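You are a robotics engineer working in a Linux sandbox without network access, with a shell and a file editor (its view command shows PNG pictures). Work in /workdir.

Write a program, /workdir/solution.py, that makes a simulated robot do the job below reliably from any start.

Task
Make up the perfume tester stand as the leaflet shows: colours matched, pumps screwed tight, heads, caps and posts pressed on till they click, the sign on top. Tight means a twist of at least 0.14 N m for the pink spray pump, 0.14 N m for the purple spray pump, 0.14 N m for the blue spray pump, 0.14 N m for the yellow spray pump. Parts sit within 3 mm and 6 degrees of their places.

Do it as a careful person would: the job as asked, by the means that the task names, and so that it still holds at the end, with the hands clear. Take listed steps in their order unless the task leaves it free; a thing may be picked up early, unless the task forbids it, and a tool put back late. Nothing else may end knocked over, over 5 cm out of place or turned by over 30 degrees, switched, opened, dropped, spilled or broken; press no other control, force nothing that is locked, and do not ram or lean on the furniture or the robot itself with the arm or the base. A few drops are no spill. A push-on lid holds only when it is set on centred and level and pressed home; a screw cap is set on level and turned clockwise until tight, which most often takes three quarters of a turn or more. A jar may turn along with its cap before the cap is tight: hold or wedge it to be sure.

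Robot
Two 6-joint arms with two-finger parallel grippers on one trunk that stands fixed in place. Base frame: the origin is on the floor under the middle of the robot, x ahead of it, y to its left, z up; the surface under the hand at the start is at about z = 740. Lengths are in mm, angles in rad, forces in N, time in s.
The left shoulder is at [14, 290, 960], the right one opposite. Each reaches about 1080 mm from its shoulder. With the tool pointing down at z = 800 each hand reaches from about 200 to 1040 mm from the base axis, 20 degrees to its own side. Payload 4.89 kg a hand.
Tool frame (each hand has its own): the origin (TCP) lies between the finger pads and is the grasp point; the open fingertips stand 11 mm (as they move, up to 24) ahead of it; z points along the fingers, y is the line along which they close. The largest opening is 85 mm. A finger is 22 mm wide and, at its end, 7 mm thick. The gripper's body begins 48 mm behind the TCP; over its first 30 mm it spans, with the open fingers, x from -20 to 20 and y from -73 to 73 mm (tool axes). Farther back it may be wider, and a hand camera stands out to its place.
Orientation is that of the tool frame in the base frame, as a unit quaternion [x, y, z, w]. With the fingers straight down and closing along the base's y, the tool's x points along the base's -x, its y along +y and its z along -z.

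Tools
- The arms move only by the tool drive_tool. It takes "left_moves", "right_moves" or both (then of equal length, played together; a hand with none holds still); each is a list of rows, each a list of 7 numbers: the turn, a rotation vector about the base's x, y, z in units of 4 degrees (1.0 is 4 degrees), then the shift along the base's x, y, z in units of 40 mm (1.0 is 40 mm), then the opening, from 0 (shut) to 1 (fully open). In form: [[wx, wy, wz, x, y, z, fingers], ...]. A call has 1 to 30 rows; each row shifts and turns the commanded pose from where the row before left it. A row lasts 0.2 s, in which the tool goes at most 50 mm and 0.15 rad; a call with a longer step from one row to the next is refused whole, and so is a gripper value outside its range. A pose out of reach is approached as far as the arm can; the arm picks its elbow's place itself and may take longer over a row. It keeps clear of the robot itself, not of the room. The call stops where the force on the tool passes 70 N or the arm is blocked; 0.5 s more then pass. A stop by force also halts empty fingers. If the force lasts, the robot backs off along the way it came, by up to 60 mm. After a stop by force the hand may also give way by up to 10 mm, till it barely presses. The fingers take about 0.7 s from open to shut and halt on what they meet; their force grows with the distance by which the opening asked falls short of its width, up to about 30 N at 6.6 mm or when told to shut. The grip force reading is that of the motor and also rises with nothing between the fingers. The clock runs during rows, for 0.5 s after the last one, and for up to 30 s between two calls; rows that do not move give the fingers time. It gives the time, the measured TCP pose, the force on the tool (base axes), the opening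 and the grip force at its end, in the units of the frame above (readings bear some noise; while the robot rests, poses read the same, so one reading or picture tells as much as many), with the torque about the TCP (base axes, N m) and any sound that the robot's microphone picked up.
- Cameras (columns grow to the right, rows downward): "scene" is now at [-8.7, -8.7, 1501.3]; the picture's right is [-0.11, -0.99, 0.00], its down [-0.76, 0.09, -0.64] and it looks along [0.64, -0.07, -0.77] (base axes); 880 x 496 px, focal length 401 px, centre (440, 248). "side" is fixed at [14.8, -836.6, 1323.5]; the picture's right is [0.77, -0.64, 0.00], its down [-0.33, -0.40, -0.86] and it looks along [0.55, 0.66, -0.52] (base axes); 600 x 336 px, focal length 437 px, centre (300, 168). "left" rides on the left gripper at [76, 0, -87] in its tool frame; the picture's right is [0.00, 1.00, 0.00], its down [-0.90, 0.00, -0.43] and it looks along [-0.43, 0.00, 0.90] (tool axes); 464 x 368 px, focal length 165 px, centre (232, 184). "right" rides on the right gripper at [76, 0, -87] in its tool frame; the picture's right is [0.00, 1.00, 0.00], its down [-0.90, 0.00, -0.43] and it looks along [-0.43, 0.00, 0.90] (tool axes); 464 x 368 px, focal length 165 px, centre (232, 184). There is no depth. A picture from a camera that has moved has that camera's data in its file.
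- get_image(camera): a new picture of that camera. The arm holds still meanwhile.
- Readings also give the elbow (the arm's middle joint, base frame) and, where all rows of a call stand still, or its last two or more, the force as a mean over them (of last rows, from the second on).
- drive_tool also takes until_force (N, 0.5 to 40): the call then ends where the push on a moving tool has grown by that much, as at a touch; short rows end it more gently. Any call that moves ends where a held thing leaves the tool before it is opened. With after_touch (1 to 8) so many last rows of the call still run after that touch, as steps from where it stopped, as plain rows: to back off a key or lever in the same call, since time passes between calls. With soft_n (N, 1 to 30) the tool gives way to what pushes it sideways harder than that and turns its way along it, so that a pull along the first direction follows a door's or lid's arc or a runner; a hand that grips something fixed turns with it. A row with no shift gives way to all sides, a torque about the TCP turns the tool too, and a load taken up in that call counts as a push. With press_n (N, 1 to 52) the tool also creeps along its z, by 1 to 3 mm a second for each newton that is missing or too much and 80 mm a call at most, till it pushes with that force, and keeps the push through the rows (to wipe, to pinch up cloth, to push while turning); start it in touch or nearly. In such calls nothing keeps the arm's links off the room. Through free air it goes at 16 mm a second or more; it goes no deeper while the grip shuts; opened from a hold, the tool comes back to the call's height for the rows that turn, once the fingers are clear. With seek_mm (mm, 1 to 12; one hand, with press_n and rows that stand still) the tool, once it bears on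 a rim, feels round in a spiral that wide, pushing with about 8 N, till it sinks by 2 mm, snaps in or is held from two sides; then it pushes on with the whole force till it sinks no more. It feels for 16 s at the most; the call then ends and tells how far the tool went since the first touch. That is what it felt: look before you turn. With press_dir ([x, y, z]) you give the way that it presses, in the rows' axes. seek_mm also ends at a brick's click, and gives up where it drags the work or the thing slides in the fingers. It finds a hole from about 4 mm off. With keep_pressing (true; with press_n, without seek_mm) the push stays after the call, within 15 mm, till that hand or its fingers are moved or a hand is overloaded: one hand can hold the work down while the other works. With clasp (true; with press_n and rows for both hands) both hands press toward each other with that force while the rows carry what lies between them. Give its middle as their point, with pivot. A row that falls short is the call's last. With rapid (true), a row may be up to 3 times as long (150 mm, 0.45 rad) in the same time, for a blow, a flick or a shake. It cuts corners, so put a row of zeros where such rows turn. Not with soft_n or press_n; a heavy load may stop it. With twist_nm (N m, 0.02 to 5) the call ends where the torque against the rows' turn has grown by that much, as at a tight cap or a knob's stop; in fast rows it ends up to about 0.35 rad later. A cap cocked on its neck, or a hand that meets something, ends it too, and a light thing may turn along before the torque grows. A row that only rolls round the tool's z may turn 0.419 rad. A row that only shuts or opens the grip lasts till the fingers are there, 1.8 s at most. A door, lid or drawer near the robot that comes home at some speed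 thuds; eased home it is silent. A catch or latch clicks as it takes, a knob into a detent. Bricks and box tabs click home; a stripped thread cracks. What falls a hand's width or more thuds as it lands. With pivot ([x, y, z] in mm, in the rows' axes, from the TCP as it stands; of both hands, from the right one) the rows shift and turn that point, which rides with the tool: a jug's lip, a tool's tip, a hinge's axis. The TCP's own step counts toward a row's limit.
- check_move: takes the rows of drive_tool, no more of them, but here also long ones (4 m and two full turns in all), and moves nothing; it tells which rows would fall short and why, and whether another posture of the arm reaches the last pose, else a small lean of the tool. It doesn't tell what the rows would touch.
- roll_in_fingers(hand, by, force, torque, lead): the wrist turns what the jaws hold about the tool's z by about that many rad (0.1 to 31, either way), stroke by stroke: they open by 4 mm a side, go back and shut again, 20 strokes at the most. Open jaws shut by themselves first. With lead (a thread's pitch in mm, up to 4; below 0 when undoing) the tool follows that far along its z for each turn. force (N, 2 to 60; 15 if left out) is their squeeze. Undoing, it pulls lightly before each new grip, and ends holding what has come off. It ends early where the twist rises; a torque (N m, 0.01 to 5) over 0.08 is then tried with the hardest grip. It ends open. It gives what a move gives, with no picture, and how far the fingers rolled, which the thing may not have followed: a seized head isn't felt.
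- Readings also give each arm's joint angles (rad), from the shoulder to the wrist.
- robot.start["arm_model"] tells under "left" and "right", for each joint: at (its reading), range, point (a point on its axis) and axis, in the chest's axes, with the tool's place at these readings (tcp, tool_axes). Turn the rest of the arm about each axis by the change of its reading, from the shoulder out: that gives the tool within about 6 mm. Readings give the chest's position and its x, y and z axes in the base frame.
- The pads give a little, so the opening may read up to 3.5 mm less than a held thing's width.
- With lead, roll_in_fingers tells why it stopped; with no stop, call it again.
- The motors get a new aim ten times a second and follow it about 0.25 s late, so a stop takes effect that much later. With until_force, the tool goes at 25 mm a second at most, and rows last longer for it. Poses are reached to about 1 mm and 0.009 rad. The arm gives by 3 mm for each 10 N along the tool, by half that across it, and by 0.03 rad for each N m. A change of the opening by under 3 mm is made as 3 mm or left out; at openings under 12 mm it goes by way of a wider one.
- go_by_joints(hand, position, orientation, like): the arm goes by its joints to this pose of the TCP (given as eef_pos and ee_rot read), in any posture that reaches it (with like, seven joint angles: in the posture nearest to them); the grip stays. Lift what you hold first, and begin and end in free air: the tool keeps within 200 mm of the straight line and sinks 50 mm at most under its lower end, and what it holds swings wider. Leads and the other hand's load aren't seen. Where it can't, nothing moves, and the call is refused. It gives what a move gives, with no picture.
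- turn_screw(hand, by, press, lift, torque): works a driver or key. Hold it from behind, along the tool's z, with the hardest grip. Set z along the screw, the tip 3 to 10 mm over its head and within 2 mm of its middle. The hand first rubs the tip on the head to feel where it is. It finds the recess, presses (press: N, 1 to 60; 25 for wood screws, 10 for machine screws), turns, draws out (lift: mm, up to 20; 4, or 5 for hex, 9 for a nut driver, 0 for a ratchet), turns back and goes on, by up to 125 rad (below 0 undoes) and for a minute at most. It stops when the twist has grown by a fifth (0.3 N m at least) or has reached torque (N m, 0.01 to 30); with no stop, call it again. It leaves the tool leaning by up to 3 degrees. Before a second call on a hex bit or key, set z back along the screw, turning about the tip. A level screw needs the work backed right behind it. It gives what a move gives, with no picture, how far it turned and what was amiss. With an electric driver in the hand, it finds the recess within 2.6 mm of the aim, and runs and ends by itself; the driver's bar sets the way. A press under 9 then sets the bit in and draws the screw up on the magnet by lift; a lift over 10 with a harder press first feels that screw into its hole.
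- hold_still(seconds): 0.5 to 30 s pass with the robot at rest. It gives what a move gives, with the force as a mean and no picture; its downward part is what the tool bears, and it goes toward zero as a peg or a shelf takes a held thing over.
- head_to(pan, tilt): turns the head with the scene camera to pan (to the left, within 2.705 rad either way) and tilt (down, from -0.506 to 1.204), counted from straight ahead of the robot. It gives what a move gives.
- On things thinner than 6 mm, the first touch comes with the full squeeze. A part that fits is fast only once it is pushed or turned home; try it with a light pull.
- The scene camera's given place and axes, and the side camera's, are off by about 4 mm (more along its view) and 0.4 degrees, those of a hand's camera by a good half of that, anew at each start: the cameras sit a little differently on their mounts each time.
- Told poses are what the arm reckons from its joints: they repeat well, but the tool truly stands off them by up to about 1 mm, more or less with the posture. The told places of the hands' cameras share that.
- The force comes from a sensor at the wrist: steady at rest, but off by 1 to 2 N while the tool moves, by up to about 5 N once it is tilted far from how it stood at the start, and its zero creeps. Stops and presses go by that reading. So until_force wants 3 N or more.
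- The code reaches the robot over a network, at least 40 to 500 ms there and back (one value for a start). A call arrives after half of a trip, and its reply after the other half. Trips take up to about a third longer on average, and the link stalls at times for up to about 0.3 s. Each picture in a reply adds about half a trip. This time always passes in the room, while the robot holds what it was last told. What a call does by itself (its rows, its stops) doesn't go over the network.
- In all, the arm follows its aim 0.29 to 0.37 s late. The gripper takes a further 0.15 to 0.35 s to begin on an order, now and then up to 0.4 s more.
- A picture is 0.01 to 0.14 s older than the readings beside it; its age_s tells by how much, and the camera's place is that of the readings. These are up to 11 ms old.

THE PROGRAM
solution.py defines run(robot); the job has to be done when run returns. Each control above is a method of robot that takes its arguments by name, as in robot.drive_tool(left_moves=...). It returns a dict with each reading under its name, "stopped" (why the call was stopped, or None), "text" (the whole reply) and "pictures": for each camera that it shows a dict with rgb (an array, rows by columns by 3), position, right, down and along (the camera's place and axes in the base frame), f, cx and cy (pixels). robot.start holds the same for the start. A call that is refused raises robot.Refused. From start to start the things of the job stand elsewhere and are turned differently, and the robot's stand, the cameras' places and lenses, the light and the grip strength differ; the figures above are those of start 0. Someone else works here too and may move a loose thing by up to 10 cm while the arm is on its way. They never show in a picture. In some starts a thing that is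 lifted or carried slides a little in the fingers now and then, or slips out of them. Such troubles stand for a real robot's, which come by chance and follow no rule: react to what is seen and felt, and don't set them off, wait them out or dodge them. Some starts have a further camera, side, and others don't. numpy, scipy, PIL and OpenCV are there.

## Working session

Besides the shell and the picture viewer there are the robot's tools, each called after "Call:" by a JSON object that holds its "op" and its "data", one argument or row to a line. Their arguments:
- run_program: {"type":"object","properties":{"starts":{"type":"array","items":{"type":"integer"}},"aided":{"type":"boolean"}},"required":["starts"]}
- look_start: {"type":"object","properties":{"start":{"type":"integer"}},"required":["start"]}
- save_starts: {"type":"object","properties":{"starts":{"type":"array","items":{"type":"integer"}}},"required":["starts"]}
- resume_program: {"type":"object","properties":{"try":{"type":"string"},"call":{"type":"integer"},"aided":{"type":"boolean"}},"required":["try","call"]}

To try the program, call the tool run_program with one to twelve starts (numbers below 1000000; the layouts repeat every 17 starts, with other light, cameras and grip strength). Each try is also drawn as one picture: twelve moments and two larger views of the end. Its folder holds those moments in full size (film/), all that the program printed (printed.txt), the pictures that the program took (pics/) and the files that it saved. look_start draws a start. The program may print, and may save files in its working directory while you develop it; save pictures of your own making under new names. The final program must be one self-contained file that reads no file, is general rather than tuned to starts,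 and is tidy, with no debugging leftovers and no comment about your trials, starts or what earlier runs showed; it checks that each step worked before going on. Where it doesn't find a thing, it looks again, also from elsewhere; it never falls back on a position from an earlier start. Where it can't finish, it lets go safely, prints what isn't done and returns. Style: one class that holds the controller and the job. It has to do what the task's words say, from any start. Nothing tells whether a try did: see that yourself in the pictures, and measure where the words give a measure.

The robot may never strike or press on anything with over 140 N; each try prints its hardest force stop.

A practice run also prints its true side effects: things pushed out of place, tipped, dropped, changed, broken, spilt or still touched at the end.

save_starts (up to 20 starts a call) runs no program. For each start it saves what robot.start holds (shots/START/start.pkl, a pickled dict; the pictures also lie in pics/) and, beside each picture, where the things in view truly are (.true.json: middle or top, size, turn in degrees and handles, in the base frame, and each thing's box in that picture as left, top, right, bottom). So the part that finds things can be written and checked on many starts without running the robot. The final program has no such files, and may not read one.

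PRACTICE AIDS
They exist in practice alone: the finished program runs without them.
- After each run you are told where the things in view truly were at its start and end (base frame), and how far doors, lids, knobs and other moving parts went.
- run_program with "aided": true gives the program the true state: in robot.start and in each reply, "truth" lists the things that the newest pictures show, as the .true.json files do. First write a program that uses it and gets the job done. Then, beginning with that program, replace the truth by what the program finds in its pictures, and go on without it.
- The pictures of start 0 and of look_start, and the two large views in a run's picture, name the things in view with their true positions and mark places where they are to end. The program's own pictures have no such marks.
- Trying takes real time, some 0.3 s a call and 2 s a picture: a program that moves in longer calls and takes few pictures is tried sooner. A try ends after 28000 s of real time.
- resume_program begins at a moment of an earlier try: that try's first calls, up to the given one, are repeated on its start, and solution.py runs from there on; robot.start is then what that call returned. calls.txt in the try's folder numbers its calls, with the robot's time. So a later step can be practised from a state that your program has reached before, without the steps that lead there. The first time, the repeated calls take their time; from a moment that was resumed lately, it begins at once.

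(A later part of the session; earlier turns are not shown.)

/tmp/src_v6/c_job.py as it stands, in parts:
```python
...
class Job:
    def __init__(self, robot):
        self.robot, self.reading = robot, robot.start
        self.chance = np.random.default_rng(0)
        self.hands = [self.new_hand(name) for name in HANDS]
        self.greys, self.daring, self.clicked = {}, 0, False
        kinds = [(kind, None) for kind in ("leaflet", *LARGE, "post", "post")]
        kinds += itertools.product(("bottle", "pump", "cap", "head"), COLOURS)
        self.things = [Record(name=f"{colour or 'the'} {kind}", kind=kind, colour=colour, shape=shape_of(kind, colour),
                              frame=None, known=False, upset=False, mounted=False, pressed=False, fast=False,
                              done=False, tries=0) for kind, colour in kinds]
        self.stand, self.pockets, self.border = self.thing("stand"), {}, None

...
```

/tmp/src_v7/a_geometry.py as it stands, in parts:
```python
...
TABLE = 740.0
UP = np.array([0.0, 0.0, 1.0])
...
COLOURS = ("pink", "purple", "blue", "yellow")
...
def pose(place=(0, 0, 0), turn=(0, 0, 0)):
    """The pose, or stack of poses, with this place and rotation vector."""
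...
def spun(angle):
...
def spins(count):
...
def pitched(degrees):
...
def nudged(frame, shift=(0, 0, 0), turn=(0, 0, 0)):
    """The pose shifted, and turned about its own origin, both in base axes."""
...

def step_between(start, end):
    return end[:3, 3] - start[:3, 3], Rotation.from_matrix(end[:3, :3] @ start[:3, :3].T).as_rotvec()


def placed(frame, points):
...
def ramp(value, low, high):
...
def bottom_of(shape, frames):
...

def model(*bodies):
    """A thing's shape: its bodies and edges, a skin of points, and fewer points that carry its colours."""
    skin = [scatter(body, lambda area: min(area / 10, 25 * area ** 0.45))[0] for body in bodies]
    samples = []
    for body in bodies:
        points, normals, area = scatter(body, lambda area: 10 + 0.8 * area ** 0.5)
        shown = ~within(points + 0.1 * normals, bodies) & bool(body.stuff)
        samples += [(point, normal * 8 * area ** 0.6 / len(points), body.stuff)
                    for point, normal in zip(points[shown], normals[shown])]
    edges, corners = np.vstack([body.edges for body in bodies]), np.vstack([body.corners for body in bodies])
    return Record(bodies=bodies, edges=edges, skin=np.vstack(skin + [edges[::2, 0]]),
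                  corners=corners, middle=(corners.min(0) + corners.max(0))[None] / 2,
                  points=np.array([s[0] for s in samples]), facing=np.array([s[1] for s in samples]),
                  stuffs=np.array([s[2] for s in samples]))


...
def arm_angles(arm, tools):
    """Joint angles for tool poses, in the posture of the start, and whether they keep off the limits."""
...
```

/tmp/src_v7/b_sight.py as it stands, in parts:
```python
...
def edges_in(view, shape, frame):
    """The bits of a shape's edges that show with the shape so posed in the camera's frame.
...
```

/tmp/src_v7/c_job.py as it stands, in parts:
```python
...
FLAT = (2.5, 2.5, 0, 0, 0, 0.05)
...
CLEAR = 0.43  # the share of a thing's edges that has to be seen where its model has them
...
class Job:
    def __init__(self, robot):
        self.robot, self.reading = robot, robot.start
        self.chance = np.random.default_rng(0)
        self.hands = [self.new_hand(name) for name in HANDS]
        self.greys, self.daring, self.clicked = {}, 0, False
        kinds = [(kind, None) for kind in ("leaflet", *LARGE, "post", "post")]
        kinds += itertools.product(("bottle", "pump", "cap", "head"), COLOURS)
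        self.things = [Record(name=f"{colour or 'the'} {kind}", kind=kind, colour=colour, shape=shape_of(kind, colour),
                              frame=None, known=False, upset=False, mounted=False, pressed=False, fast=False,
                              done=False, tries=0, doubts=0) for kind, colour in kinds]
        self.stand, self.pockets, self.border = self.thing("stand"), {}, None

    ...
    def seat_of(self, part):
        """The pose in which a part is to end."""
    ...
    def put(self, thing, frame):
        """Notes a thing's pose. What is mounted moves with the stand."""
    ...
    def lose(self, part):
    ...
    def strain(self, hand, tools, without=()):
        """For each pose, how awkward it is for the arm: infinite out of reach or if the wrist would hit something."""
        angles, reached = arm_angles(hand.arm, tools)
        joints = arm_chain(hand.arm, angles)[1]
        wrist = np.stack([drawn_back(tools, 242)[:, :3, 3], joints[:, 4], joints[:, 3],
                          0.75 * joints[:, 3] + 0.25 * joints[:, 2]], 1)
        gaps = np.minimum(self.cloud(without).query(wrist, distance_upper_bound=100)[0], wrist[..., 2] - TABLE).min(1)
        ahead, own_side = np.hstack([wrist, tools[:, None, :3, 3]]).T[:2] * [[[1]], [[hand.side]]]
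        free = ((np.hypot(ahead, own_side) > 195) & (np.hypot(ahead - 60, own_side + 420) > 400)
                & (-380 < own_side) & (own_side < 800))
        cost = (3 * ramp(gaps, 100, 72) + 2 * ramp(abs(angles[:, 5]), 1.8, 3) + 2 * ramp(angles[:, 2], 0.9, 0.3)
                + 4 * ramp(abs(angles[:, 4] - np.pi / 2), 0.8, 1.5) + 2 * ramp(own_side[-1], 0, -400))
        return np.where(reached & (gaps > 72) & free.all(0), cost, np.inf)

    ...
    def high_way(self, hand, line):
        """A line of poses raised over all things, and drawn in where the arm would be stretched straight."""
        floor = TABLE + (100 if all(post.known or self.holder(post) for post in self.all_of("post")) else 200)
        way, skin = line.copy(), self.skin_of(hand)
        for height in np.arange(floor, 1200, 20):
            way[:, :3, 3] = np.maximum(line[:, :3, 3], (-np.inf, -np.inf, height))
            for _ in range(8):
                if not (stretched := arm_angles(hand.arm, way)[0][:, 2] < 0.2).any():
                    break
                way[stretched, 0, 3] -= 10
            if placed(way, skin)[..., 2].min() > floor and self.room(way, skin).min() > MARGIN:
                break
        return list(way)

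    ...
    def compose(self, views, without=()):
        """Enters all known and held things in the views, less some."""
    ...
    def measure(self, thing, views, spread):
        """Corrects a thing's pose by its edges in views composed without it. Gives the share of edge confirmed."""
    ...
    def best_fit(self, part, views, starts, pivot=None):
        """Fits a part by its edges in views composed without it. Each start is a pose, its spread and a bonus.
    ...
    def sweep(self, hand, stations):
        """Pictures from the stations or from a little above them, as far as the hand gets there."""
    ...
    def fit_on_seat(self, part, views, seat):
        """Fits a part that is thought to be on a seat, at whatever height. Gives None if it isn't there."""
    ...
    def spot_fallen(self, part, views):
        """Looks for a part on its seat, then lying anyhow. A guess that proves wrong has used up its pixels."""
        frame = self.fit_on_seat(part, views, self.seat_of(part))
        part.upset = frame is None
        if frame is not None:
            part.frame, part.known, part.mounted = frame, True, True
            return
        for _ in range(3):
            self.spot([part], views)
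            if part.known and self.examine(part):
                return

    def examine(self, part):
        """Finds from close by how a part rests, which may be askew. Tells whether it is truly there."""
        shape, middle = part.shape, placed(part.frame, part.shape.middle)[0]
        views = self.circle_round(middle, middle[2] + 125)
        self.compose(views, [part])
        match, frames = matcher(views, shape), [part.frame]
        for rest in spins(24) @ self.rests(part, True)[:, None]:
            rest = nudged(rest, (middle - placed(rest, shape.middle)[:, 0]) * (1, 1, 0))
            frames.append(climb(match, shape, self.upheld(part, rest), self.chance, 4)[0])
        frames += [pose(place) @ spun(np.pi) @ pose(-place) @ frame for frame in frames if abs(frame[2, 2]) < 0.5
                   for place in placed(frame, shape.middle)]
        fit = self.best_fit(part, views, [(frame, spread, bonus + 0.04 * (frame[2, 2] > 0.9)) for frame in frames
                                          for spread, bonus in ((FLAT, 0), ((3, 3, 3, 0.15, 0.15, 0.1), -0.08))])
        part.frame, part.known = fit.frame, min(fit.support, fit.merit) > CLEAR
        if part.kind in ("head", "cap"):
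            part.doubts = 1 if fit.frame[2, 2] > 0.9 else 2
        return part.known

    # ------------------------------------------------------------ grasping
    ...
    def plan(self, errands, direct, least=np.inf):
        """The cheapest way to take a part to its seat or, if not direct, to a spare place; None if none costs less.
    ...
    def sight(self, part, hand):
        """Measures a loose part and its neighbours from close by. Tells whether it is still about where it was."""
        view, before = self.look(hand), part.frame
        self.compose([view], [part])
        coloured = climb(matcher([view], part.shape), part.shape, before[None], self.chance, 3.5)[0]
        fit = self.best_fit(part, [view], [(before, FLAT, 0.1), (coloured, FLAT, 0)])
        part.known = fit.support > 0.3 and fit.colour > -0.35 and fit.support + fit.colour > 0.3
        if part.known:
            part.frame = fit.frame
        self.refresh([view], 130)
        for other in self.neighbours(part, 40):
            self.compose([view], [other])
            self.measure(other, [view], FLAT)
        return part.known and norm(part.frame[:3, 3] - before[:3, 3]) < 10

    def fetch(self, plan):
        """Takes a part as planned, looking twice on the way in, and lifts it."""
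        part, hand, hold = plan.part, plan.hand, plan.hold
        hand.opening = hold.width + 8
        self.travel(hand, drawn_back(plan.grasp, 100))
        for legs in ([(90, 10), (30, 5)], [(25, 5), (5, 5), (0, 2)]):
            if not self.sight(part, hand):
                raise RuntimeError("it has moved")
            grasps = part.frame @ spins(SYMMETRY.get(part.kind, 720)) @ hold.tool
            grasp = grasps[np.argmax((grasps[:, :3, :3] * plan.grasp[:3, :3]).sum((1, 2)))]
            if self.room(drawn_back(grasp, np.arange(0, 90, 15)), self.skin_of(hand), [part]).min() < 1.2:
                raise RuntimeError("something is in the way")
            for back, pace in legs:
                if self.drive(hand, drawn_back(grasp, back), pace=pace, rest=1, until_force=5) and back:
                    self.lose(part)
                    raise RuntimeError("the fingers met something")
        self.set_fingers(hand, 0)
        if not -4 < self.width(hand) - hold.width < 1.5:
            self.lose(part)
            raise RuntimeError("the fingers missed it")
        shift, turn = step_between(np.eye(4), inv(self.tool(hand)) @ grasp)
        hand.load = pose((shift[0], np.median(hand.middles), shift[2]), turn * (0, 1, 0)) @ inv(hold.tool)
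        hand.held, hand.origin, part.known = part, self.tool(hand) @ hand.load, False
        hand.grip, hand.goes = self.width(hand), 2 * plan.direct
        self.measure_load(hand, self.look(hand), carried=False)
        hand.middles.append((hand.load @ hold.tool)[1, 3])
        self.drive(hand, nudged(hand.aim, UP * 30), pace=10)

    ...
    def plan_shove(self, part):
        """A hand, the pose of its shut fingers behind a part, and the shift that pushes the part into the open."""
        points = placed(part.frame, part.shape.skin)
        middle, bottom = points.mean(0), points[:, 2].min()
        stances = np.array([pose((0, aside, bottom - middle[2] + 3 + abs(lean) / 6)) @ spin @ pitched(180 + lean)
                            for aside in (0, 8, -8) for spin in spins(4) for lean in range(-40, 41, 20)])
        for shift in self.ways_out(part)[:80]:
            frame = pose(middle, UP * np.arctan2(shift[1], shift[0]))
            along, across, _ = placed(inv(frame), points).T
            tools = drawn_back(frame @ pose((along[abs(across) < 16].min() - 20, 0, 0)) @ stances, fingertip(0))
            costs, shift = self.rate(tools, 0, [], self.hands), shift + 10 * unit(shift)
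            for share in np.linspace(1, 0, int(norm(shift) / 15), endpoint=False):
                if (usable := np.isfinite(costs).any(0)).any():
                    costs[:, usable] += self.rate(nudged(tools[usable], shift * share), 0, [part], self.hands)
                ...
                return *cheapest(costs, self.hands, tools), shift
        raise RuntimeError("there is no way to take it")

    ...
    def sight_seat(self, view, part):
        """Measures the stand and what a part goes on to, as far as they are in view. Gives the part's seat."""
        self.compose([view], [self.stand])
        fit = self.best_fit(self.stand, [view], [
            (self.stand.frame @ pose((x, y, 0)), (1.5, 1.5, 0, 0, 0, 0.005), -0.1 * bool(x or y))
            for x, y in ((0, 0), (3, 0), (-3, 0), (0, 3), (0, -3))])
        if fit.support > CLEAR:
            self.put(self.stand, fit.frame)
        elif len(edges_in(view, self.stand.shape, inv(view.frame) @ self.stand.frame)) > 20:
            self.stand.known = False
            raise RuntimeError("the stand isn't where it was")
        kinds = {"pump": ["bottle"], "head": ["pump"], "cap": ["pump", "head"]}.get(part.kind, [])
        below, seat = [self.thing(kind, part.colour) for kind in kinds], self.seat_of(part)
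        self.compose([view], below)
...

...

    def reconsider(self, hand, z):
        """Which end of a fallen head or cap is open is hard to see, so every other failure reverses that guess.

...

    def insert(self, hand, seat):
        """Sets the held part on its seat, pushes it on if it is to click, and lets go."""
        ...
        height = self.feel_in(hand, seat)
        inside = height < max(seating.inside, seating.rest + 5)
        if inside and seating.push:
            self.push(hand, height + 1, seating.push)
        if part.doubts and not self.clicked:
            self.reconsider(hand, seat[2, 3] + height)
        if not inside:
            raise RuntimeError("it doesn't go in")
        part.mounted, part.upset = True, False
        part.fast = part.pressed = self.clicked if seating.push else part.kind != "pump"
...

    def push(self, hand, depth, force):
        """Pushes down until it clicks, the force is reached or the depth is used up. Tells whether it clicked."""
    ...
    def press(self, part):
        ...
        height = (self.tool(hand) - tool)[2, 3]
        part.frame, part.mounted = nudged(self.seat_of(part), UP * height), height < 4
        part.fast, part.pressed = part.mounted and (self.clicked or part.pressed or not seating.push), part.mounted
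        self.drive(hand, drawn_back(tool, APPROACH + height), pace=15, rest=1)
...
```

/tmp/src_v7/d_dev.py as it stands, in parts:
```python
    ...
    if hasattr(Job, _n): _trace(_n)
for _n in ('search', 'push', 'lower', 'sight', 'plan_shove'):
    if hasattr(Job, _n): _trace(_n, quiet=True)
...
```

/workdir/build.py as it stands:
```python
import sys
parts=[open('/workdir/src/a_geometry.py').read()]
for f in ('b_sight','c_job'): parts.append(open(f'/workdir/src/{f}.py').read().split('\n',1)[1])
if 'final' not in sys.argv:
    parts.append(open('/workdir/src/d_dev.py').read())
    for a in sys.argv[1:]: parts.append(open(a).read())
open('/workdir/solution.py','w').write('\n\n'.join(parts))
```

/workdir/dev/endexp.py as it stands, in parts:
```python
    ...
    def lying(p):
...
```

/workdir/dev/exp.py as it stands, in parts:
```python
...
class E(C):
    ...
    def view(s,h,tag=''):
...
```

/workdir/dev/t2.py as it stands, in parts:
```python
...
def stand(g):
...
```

```bash
cd /workdir && cat > /tmp/ed.py <<'E'
import re
def sub(f, a, b):
    s=open(f).read(); assert s.count(a)==1,(f,s.count(a),a); open(f,'w').write(s.replace(a,b))
G='src/a_geometry.py'; J='src/c_job.py'
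sub(G,'''def model(*bodies):''','''def end_for_end(shape, frame):
    """The pose in which a part's two ends have changed places, while what is coloured stays where it is."""
    corners = np.vstack([body.corners for body in shape.bodies if body.stuff in COLOURS])
    centre = placed(frame, (corners.min(0) + corners.max(0))[None] / 2)[0]
    return pose(centre, np.pi * (UP if lying(frame) else frame[:3, 0])) @ pose(-centre) @ frame


def model(*bodies):''')
sub(G,'''def step_between(start, end):''','''def lying(frame):
    return abs(frame[2, 2]) < 0.5


def step_between(start, end):''')
sub(J,"done=False, tries=0, doubts=0)","done=False, tries=0)")
sub(J,'''        part.frame, part.known = fit.frame, min(fit.support, fit.merit) > CLEAR
        if part.kind in ("head", "cap"):
            part.doubts = 1 if fit.frame[2, 2] > 0.9 else 2
        return part.known
''','''        part.frame = nudged(fit.frame, UP * max(TABLE - bottom_of(shape, fit.frame), 0))
        part.known = min(fit.support, fit.merit) > CLEAR
        return part.known

    def check_ends(self, part, hand):
        """Looks aslant at both ends of a head or cap to tell which is open. Tells whether that is as it was thought."""
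        middle, (x, y, _) = placed(part.frame, part.shape.middle)[0], part.frame[:3, 2]
        views = self.sweep(hand, pose(middle + UP * 50) @ spun(np.arctan2(y, x)) @ spins(2) @ pitched(150))
        self.compose(views, [part])
        frames = part.frame, end_for_end(part.shape, part.frame)
        merits = [sum(self.best_fit(part, [view], [(frame, FLAT, 0)]).merit for view in views) for frame in frames]
        part.frame = frames[int(merits[1] > merits[0] + 0.03)]
        return part.frame is frames[0]
''')
sub(J,'''        frames += [pose(place) @ spun(np.pi) @ pose(-place) @ frame for frame in frames if abs(frame[2, 2]) < 0.5
                   for place in placed(frame, shape.middle)]
''','''        frames += [end_for_end(shape, frame) for frame in frames if lying(frame)]
''')
sub(J,'''        fit = self.best_fit(part, [view], [(before, FLAT, 0.1), (coloured, FLAT, 0)])
''','''        starts = [(before, FLAT, 0.1), (coloured, FLAT, 0)]
        if part.kind == "pump" and lying(before):
            starts.append((end_for_end(part.shape, before), FLAT, 0))
        fit = self.best_fit(part, [view], starts)
''')
sub(J,'''        part, hand, hold = plan.part, plan.hand, plan.hold
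        hand.opening = hold.width + 8
''','''        part, hand, hold = plan.part, plan.hand, plan.hold
        if part.upset and part.kind in ("head", "cap") and not self.check_ends(part, hand):
            raise RuntimeError("it is the other way round")
        hand.opening = hold.width + 8
''')
a=open(J).read()
i=a.index('    def reconsider('); j=a.index('    def insert(')
open(J,'w').write(a[:i]+a[j:])
sub(J,'''        inside = height < max(seating.inside, seating.rest + 5)
        if inside and seating.push:
            self.push(hand, height + 1, seating.push)
        if part.doubts and not self.clicked:
            self.reconsider(hand, seat[2, 3] + height)
        if not inside:
            raise RuntimeError("it doesn't go in")
''','''        if height > max(seating.inside, seating.rest + 5):
            raise RuntimeError("it doesn't go in")
        if seating.push:
            self.push(hand, height + 1, seating.push)
''')
sub(J,'''        part.frame, part.mounted = nudged(self.seat_of(part), UP * height), height < 4
''','''        part.frame, part.mounted, part.upset = nudged(self.seat_of(part), UP * height), height < 4, height >= 4
''')
sub(J,'''        self.compose([view], [self.stand])
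        fit = self.best_fit(self.stand, [view], [
            (self.stand.frame @ pose((x, y, 0)), (1.5, 1.5, 0, 0, 0, 0.005), -0.1 * bool(x or y))
            for x, y in ((0, 0), (3, 0), (-3, 0), (0, 3), (0, -3))])
        if fit.support > CLEAR:
            self.put(self.stand, fit.frame)
        elif len(edges_in(view, self.stand.shape, inv(view.frame) @ self.stand.frame)) > 20:
            self.stand.known = False
            raise RuntimeError("the stand isn't where it was")
''','''        stand = self.stand
        self.compose([view], [stand])
        if len(edges_in(view, stand.shape, inv(view.frame) @ stand.frame)) > 150:
            fit = self.best_fit(stand, [view], [
                (stand.frame @ pose((x, y, 0)), (1.5, 1.5, 0, 0, 0, 0.005), -0.1 * bool(x or y))
                for x, y in ((0, 0), (3, 0), (-3, 0), (0, 3), (0, -3))])
            if fit.support < CLEAR:
                stand.known = False
                raise RuntimeError("the stand isn't where it was")
            self.put(stand, fit.frame)
''')
sub(J,'''        frame = self.fit_on_seat(part, views, self.seat_of(part))
        part.upset''','''        self.compose(views, [self.stand])
        self.measure(self.stand, views, (1.5, 1.5, 0, 0, 0, 0.005))
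        frame = self.fit_on_seat(part, views, self.seat_of(part))
        part.upset''')
sub(J,'''        raise RuntimeError("there is no way to take it")''','''        self.lose(part)
        raise RuntimeError("there is no way to take it")''')
sub(J,'''                if not (stretched := arm_angles(hand.arm, way)[0][:, 2] < 0.2).any():
                    break
                way[stretched, 0, 3] -= 10
''','''                elbow = arm_angles(hand.arm, way)[0][:, 2]
                way[:, 0, 3] += 10 * (elbow > 2.6) - 10 * (elbow < 0.2)
''')
sub(J,'''and drawn in where the arm would be stretched straight."""''','''and bent where the arm would be stretched straight or folded shut."""''')
sub(J,'''        cost = (3 * ramp(gaps, 100, 72)''','''        folded = (angles[:, 4] > 2.5) | (angles[:, 2] > 2.3) & (angles[:, 3] > 4.1)
        cost = (3 * ramp(gaps, 100, 72)''')
sub(J,"np.where(reached & (gaps > 72) & free.all(0), cost, np.inf)","np.where(reached & ~folded & (gaps > 72) & free.all(0), cost, np.inf)")
E
python /tmp/ed.py && awk 'length>120{print FILENAME": "FNR}' src/[abc]*.py; grep -n "def high_way" -A16 src/c_job.py; cat dev/mock.py | head -40
```

```text
214:    def high_way(self, hand, line):
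215-        """A line of poses raised over all things, and bent where the arm would be stretched straight or folded shut."""
216-        floor = TABLE + (100 if all(post.known or self.holder(post) for post in self.all_of("post")) else 200)
217-        way, skin = line.copy(), self.skin_of(hand)
218-        for height in np.arange(floor, 1200, 20):
219-            way[:, :3, 3] = np.maximum(line[:, :3, 3], (-np.inf, -np.inf, height))
220-            for _ in range(8):
221-                elbow = arm_angles(hand.arm, way)[0][:, 2]
222-                way[:, 0, 3] += 10 * (elbow > 2.6) - 10 * (elbow < 0.2)
223-            if placed(way, skin)[..., 2].min() > floor and self.room(way, skin).min() > MARGIN:
224-                break
225-        return list(way)
226-
227-    def low_way(self, hand, line):
228-        """A line of poses, bent and raised so that the load keeps low and off the table's edges; or None.
229-
230-        What falls from high up bounces and rolls far.
import sys; sys.path[:0]=['/workdir/dev']
from simplan import *
import traceback, io, contextlib
def test(seed):
    rng=np.random.default_rng(seed); s=seed%13; job=state(s); job.get_bearings=lambda shift:None
    d=raw('010_start1',30); rgb=cv2.imdecode(d['png'],1); R=dict(job.reading); R.update(text='',stopped=None)
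    P={h.name:job.tool(h) for h in job.hands}; bad=[.03,.15,.3][seed%3]
    def reading(h,**k):
        R[h+'_eef_pos']=P[h][:3,3].copy(); R[h+'_ee_rot']=Rotation.from_matrix(P[h][:3,:3]).as_quat(); return {**R,**k}
    def drive_tool(until_force=None,**k):
        (key,rows),=k.items(); h=key[:-6]; assert 0<len(rows)<=30; hand=job.hands[h=='right']; stop=None
        for r in rows:
            assert norm(r[3:6])*40<=50 and np.radians(norm(r[:3])*4)<=.15 and 0<=r[6]<=1,r
            P[h]=nudged(P[h],np.array(r[3:6])*40,np.radians(np.array(r[:3])*4))
            if until_force and rng.random()<(.15 if not r[6] and abs(r[5])<.04 else bad/12): stop='as was asked'; break
        w=R[h+'_gripper_width']
        R[h+'_gripper_width']=r[6]*85 if r[6] else (0 if rng.random()<bad/10 else w if hand.held else 28.5 if w==42 else max(w-9,0))
        return reading(h,stopped=stop,text='snap'*(rng.random()<.3))
    def get_image(camera):
        F=P[camera]@job.hands[camera=='right'].camera
        return dict(pictures={camera:dict(rgb=rgb,position=F[:3,3],right=F[:3,0],down=F[:3,1],along=F[:3,2],f=165,cx=232,cy=184)})
    job.robot=Record(drive_tool=drive_tool,get_image=get_image,Refused=KeyError,roll_in_fingers=lambda hand,**k:reading(hand,stopped='torque asked' if rng.random()<.5 else None))
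    fb=c_job.__dict__.setdefault('_fb',c_job.fit_body); mt=c_job.__dict__.setdefault('_mt',c_job.matcher); st=Record(ok=True)
    lk=job.look
    def look(h=None): st.ok=rng.random()>bad/2; return lk(h)
    job.look=look
    def fit(v,t,sp,p):
        if rng.random()<.02: fb(v,t,sp,p)
        return np.eye(4),(.8 if st.ok else rng.uniform(0,.5))*bool(t)
    def match(v,shape,drawn=False):
        def f(F):
            return rng.uniform(.4,.8,len(F)) if st.ok else rng.uniform(-.7,.2,len(F)),np.ones(len(F))*.5
        if rng.random()<.02: mt(v,shape,drawn)(np.eye(4)[None])
        return f
    c_job.fit_body,c_job.matcher=fit,match; c_job.climb=lambda m,sh,F,c,st_:(F[0],m(F)[0][0])
    out=io.StringIO()
    try:
        with contextlib.redirect_stdout(out): job.run()
    except Exception: return seed,traceback.format_exc()[-900:]
    L=out.getvalue().strip().split('\n'); return seed,len(L),sorted({l.split(': ')[-1] for l in L[:-1]}),L[-1][:60]
```

```bash
cd /workdir && export OMP_NUM_THREADS=1 OPENBLAS_NUM_THREADS=1 && cat > /tmp/ed2.py <<'E'
def sub(f, a, b):
    s=open(f).read(); assert s.count(a)==1,(f,s.count(a),a); open(f,'w').write(s.replace(a,b))
J='src/c_job.py'
sub(J,'''                way[:, 0, 3] += 10 * (elbow > 2.6) - 10 * (elbow < 0.2)
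''','''                if not (ahead := 10 * (elbow > 2.6) - 10 * (elbow < 0.2)).any():
                    break
                way[:, 0, 3] += ahead
''')
E
python /tmp/ed2.py; sed -i "s/for _n in ('search', 'push', 'lower', 'sight', 'plan_shove')/for _n in ('search', 'push', 'lower', 'sight', 'plan_shove', 'check_ends')/" src/d_dev.py; tail -8 dev/mock.py; time timeout 560 python dev/mock.py 0 2
```

```text
    try:
        with contextlib.redirect_stdout(out): job.run()
    except Exception: return seed,traceback.format_exc()[-900:]
    L=out.getvalue().strip().split('\n'); return seed,len(L),sorted({l.split(': ')[-1] for l in L[:-1]}),L[-1][:60]
if __name__=='__main__':
    import multiprocessing as mp
    with mp.Pool(2) as p:
        for r in p.imap_unordered(test,range(int(sys.argv[1]),int(sys.argv[2]))): print(*r,flush=True)
1 21 ["it doesn't go in", 'it has moved', 'it has slipped out', 'it sits askew in the fingers', 'the fingers met something', "the stand isn't where it was", 'there is no room over it'] Not done: purple pump, pink head, purple head, blue head, ye
0 24 ["it doesn't go in", 'it has moved', 'it is the other way round', "it isn't fast yet", "it isn't on its seat", 'the fingers met something', "the stand isn't where it was"] The stand is made up.
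real	3m6.409s
user	5m14.623s
sys	0m1.150s
```

```bash
cd /workdir && export OMP_NUM_THREADS=1 OPENBLAS_NUM_THREADS=1 && python dev/simplan.py $(seq 0 16) > /tmp/simplan_v8.txt 2>&1; diff /tmp/simplan_new.txt /tmp/simplan_v8.txt | cut -c1-260
```

```text
Still running in the background as job /tmp/bash_jobs.1000/d5cf970c5c6c (pid 4505).
```

```bash
cd /workdir && diff <(sed 's/ [0-9]*s$//' /tmp/simplan_new.txt) <(sed 's/ [0-9]*s$//' /tmp/simplan_v8.txt) | cut -c1-260; echo; cut -c1-260 /tmp/simplan_v8.txt
```

```text
1c1
< 0 bo: r2/0 l2/0 l2/0 l2/0 | pu: r5/-45 r6/-60 r6/-60 r6/-60 | he: r3/0 r3/0 r3/0 r4/0 | ca: r1/0 r1/0 r1/0 r1/0 | po: l3/0 l4/0 | si: l2/0
---
> 0 bo: r2/0 l2/0 l2/0 l2/0 | pu: r5/-45 r6/-60 r6/-60 r6/-45 | he: r3/0 r3/0 r3/0 r4/0 | ca: r1/0 r1/0 r1/0 r1/0 | po: l3/0 l4/0 | si: l2/0
15a16,17
> 15 bo: l1/0 l1/0 l2/0 l2/0 | pu: r7/-45 r6/-60 r22/-45~-15 Rr12/90 r5/-45 | he: r3/0 r3/0 r4/0 r5/-15 | ca: r2/0 r1/0 r1/0 r1/0 | po: l2/0 l2/0 | si: l2/0
> 16 bo: l1/0 l1/0 l1/0 l2/-15 | pu: r5/-60 r6/-60 Rr7/-90 l5/-45 Rr16/90 l6/-45 | he: r4/0 r3/0 r3/0 r4/0 | ca: r2/0 r2/0 r3/0 r4/-15 | po: l3/0 l3/-15 | si: r4/-30

0 bo: r2/0 l2/0 l2/0 l2/0 | pu: r5/-45 r6/-60 r6/-60 r6/-45 | he: r3/0 r3/0 r3/0 r4/0 | ca: r1/0 r1/0 r1/0 r1/0 | po: l3/0 l4/0 | si: l2/0 39s
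1 bo: l1/0 l1/0 l1/0 l2/0 | pu: r4/-45 r5/-45 r5/-60 r9/-45 | he: r3/0 r3/0 r4/0 r4/0 | ca: r2/0 r2/0 r2/0 r1/0 | po: l2/0 l2/0 | si: l1/0 52s
2 bo: l1/0 l1/0 l2/0 l2/0 | pu: Rl11/-90T l5/-45 l18/-45~-15 Rr11/-90~15 r6/-60 Rr15/-105T~-15 l6/-45 | he: r4/0 r3/0 r3/0 r7/-15 | ca: r2/0 r1/0 r1/0 r1/0 | po: l2/0 l4/-15 | si: r2/0 96s
3 bo: l2/0 l2/0 l3/0 l2/-15 | pu: r5/-45 r5/-60 Rr6/-75 l6/-45 Rr6/-90 l5/-45 | he: r4/0 r3/0 r3/0 r3/0 | ca: r2/0 r1/0 r2/0 r1/0 | po: l2/0 l4/-15 | si: r2/0 74s
4 bo: l1/0 l2/0 l2/0 l2/0 | pu: r5/-60 r6/-60 r7/-60 r7/-60 | he: r3/0 r4/0 r3/0 r3/0 | ca: r2/0 r1/0 r1/0 r2/0 | po: l2/0 l4/-15 | si: l2/0 37s
5 bo: l1/0 l1/0 l2/0 l2/15 | pu: r5/-45 r4/-45 r6/-60 r7/-60 | he: r3/0 r3/0 r3/0 r4/0 | ca: r2/0 r2/0 r1/0 r1/0 | po: l2/0 l2/0 | si: l1/0 30s
6 bo: l2/0 l2/0 r2/0 r2/0 | pu: r5/-45 r5/-60 r11/-60 Rr5/-75 r5/-45 | he: r3/0 r3/0 r4/0 r10/0 | ca: r1/0 r1/0 r1/0 r1/0 | po: l3/0 r6/-30 | si: r4/-15 77s
7 bo: l1/0 l1/0 l2/0 l2/0 | pu: r4/-45 Rr7/-90 r5/-45 Rr6/-90 r6/-60 Rr6/-75 l6/-45 | he: l3/0 r4/0 r3/0 r3/0 | ca: r2/0 r2/0 r1/0 r1/0 | po: l2/0 l2/0 | si: l1/0 94s
8 bo: l1/0 l1/0 l1/0 l2/0 | pu: r4/-45 r4/-60 r6/-60 Rr7/-90 r5/-45 | he: r4/0 r3/0 r3/0 r3/0 | ca: r2/0 l2/0 r2/0 r3/0 | po: l2/0 l2/0 | si: l1/0 45s
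9 bo: l1/0 l2/0 l2/0 l3/-15 | pu: r5/-45 r5/-45 r6/-45 r12/-45 | he: r3/0 r3/0 r3/0 r5/-15 | ca: r1/0 r1/0 r3/15 r4/15 | po: l2/0 l3/0 | si: r2/0 40s
10 bo: l2/0 r2/0 l2/0 l3/-15 | pu: r4/-45 r7/-60 Rr7/-90 r4/-45 l16/-60 | he: r4/0 r3/0 r3/0 r3/0 | ca: r1/0 r1/0 r1/0 r2/0 | po: l2/0 l2/0 | si: l1/0 49s
11 bo: r2/0 r2/0 r1/0 l4/0 | pu: r5/-60 Rr6/-75 r4/-45 Rr7/-90 r5/-45 Rr8/-105 r5/-45 | he: r3/0 r3/0 r3/0 r3/0 | ca: r1/0 r1/0 r1/0 r2/0 | po: l2/0 l4/-15 | si: r2/0 85s
12 bo: l2/0 l2/0 l2/0 r2/0 | pu: r5/-45 l5/-60 r12/-60 r13/-75 | he: r3/0 r3/0 r3/0 r5/-15 | ca: r1/0 r1/0 r1/0 r1/0 | po: l2/0 l4/0 | si: l2/0 53s
13 bo: l1/0 l2/0 l2/0 l4/0 | pu: r7/-60 r7/-60 r13/-75 Rr5/-75 r7/-45 | he: r3/0 r3/0 r3/0 r3/0 | ca: r1/0 r2/0 r2/0 r3/15 | po: l2/0 l3/0 | si: l2/0 81s
14 bo: l2/0 l2/0 l2/0 r2/0 | pu: r5/-60 r5/-60 r5/-60 r10/-75 | he: r3/0 r3/0 r3/0 r10/15 | ca: r2/0 r2/0 r1/0 r1/0 | po: l3/0 l3/0 | si: l2/0 41s
15 bo: l1/0 l1/0 l2/0 l2/0 | pu: r7/-45 r6/-60 r22/-45~-15 Rr12/90 r5/-45 | he: r3/0 r3/0 r4/0 r5/-15 | ca: r2/0 r1/0 r1/0 r1/0 | po: l2/0 l2/0 | si: l2/0 61s
16 bo: l1/0 l1/0 l1/0 l2/-15 | pu: r5/-60 r6/-60 Rr7/-90 l5/-45 Rr16/90 l6/-45 | he: r4/0 r3/0 r3/0 r4/0 | ca: r2/0 r2/0 r3/0 r4/-15 | po: l3/0 l3/-15 | si: r4/-30 90s
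```

```bash
cd /workdir && python build.py && cp -r src /tmp/src_v8 && python -c "import ast;ast.parse(open('solution.py').read())"
```

```text
(no output)
```

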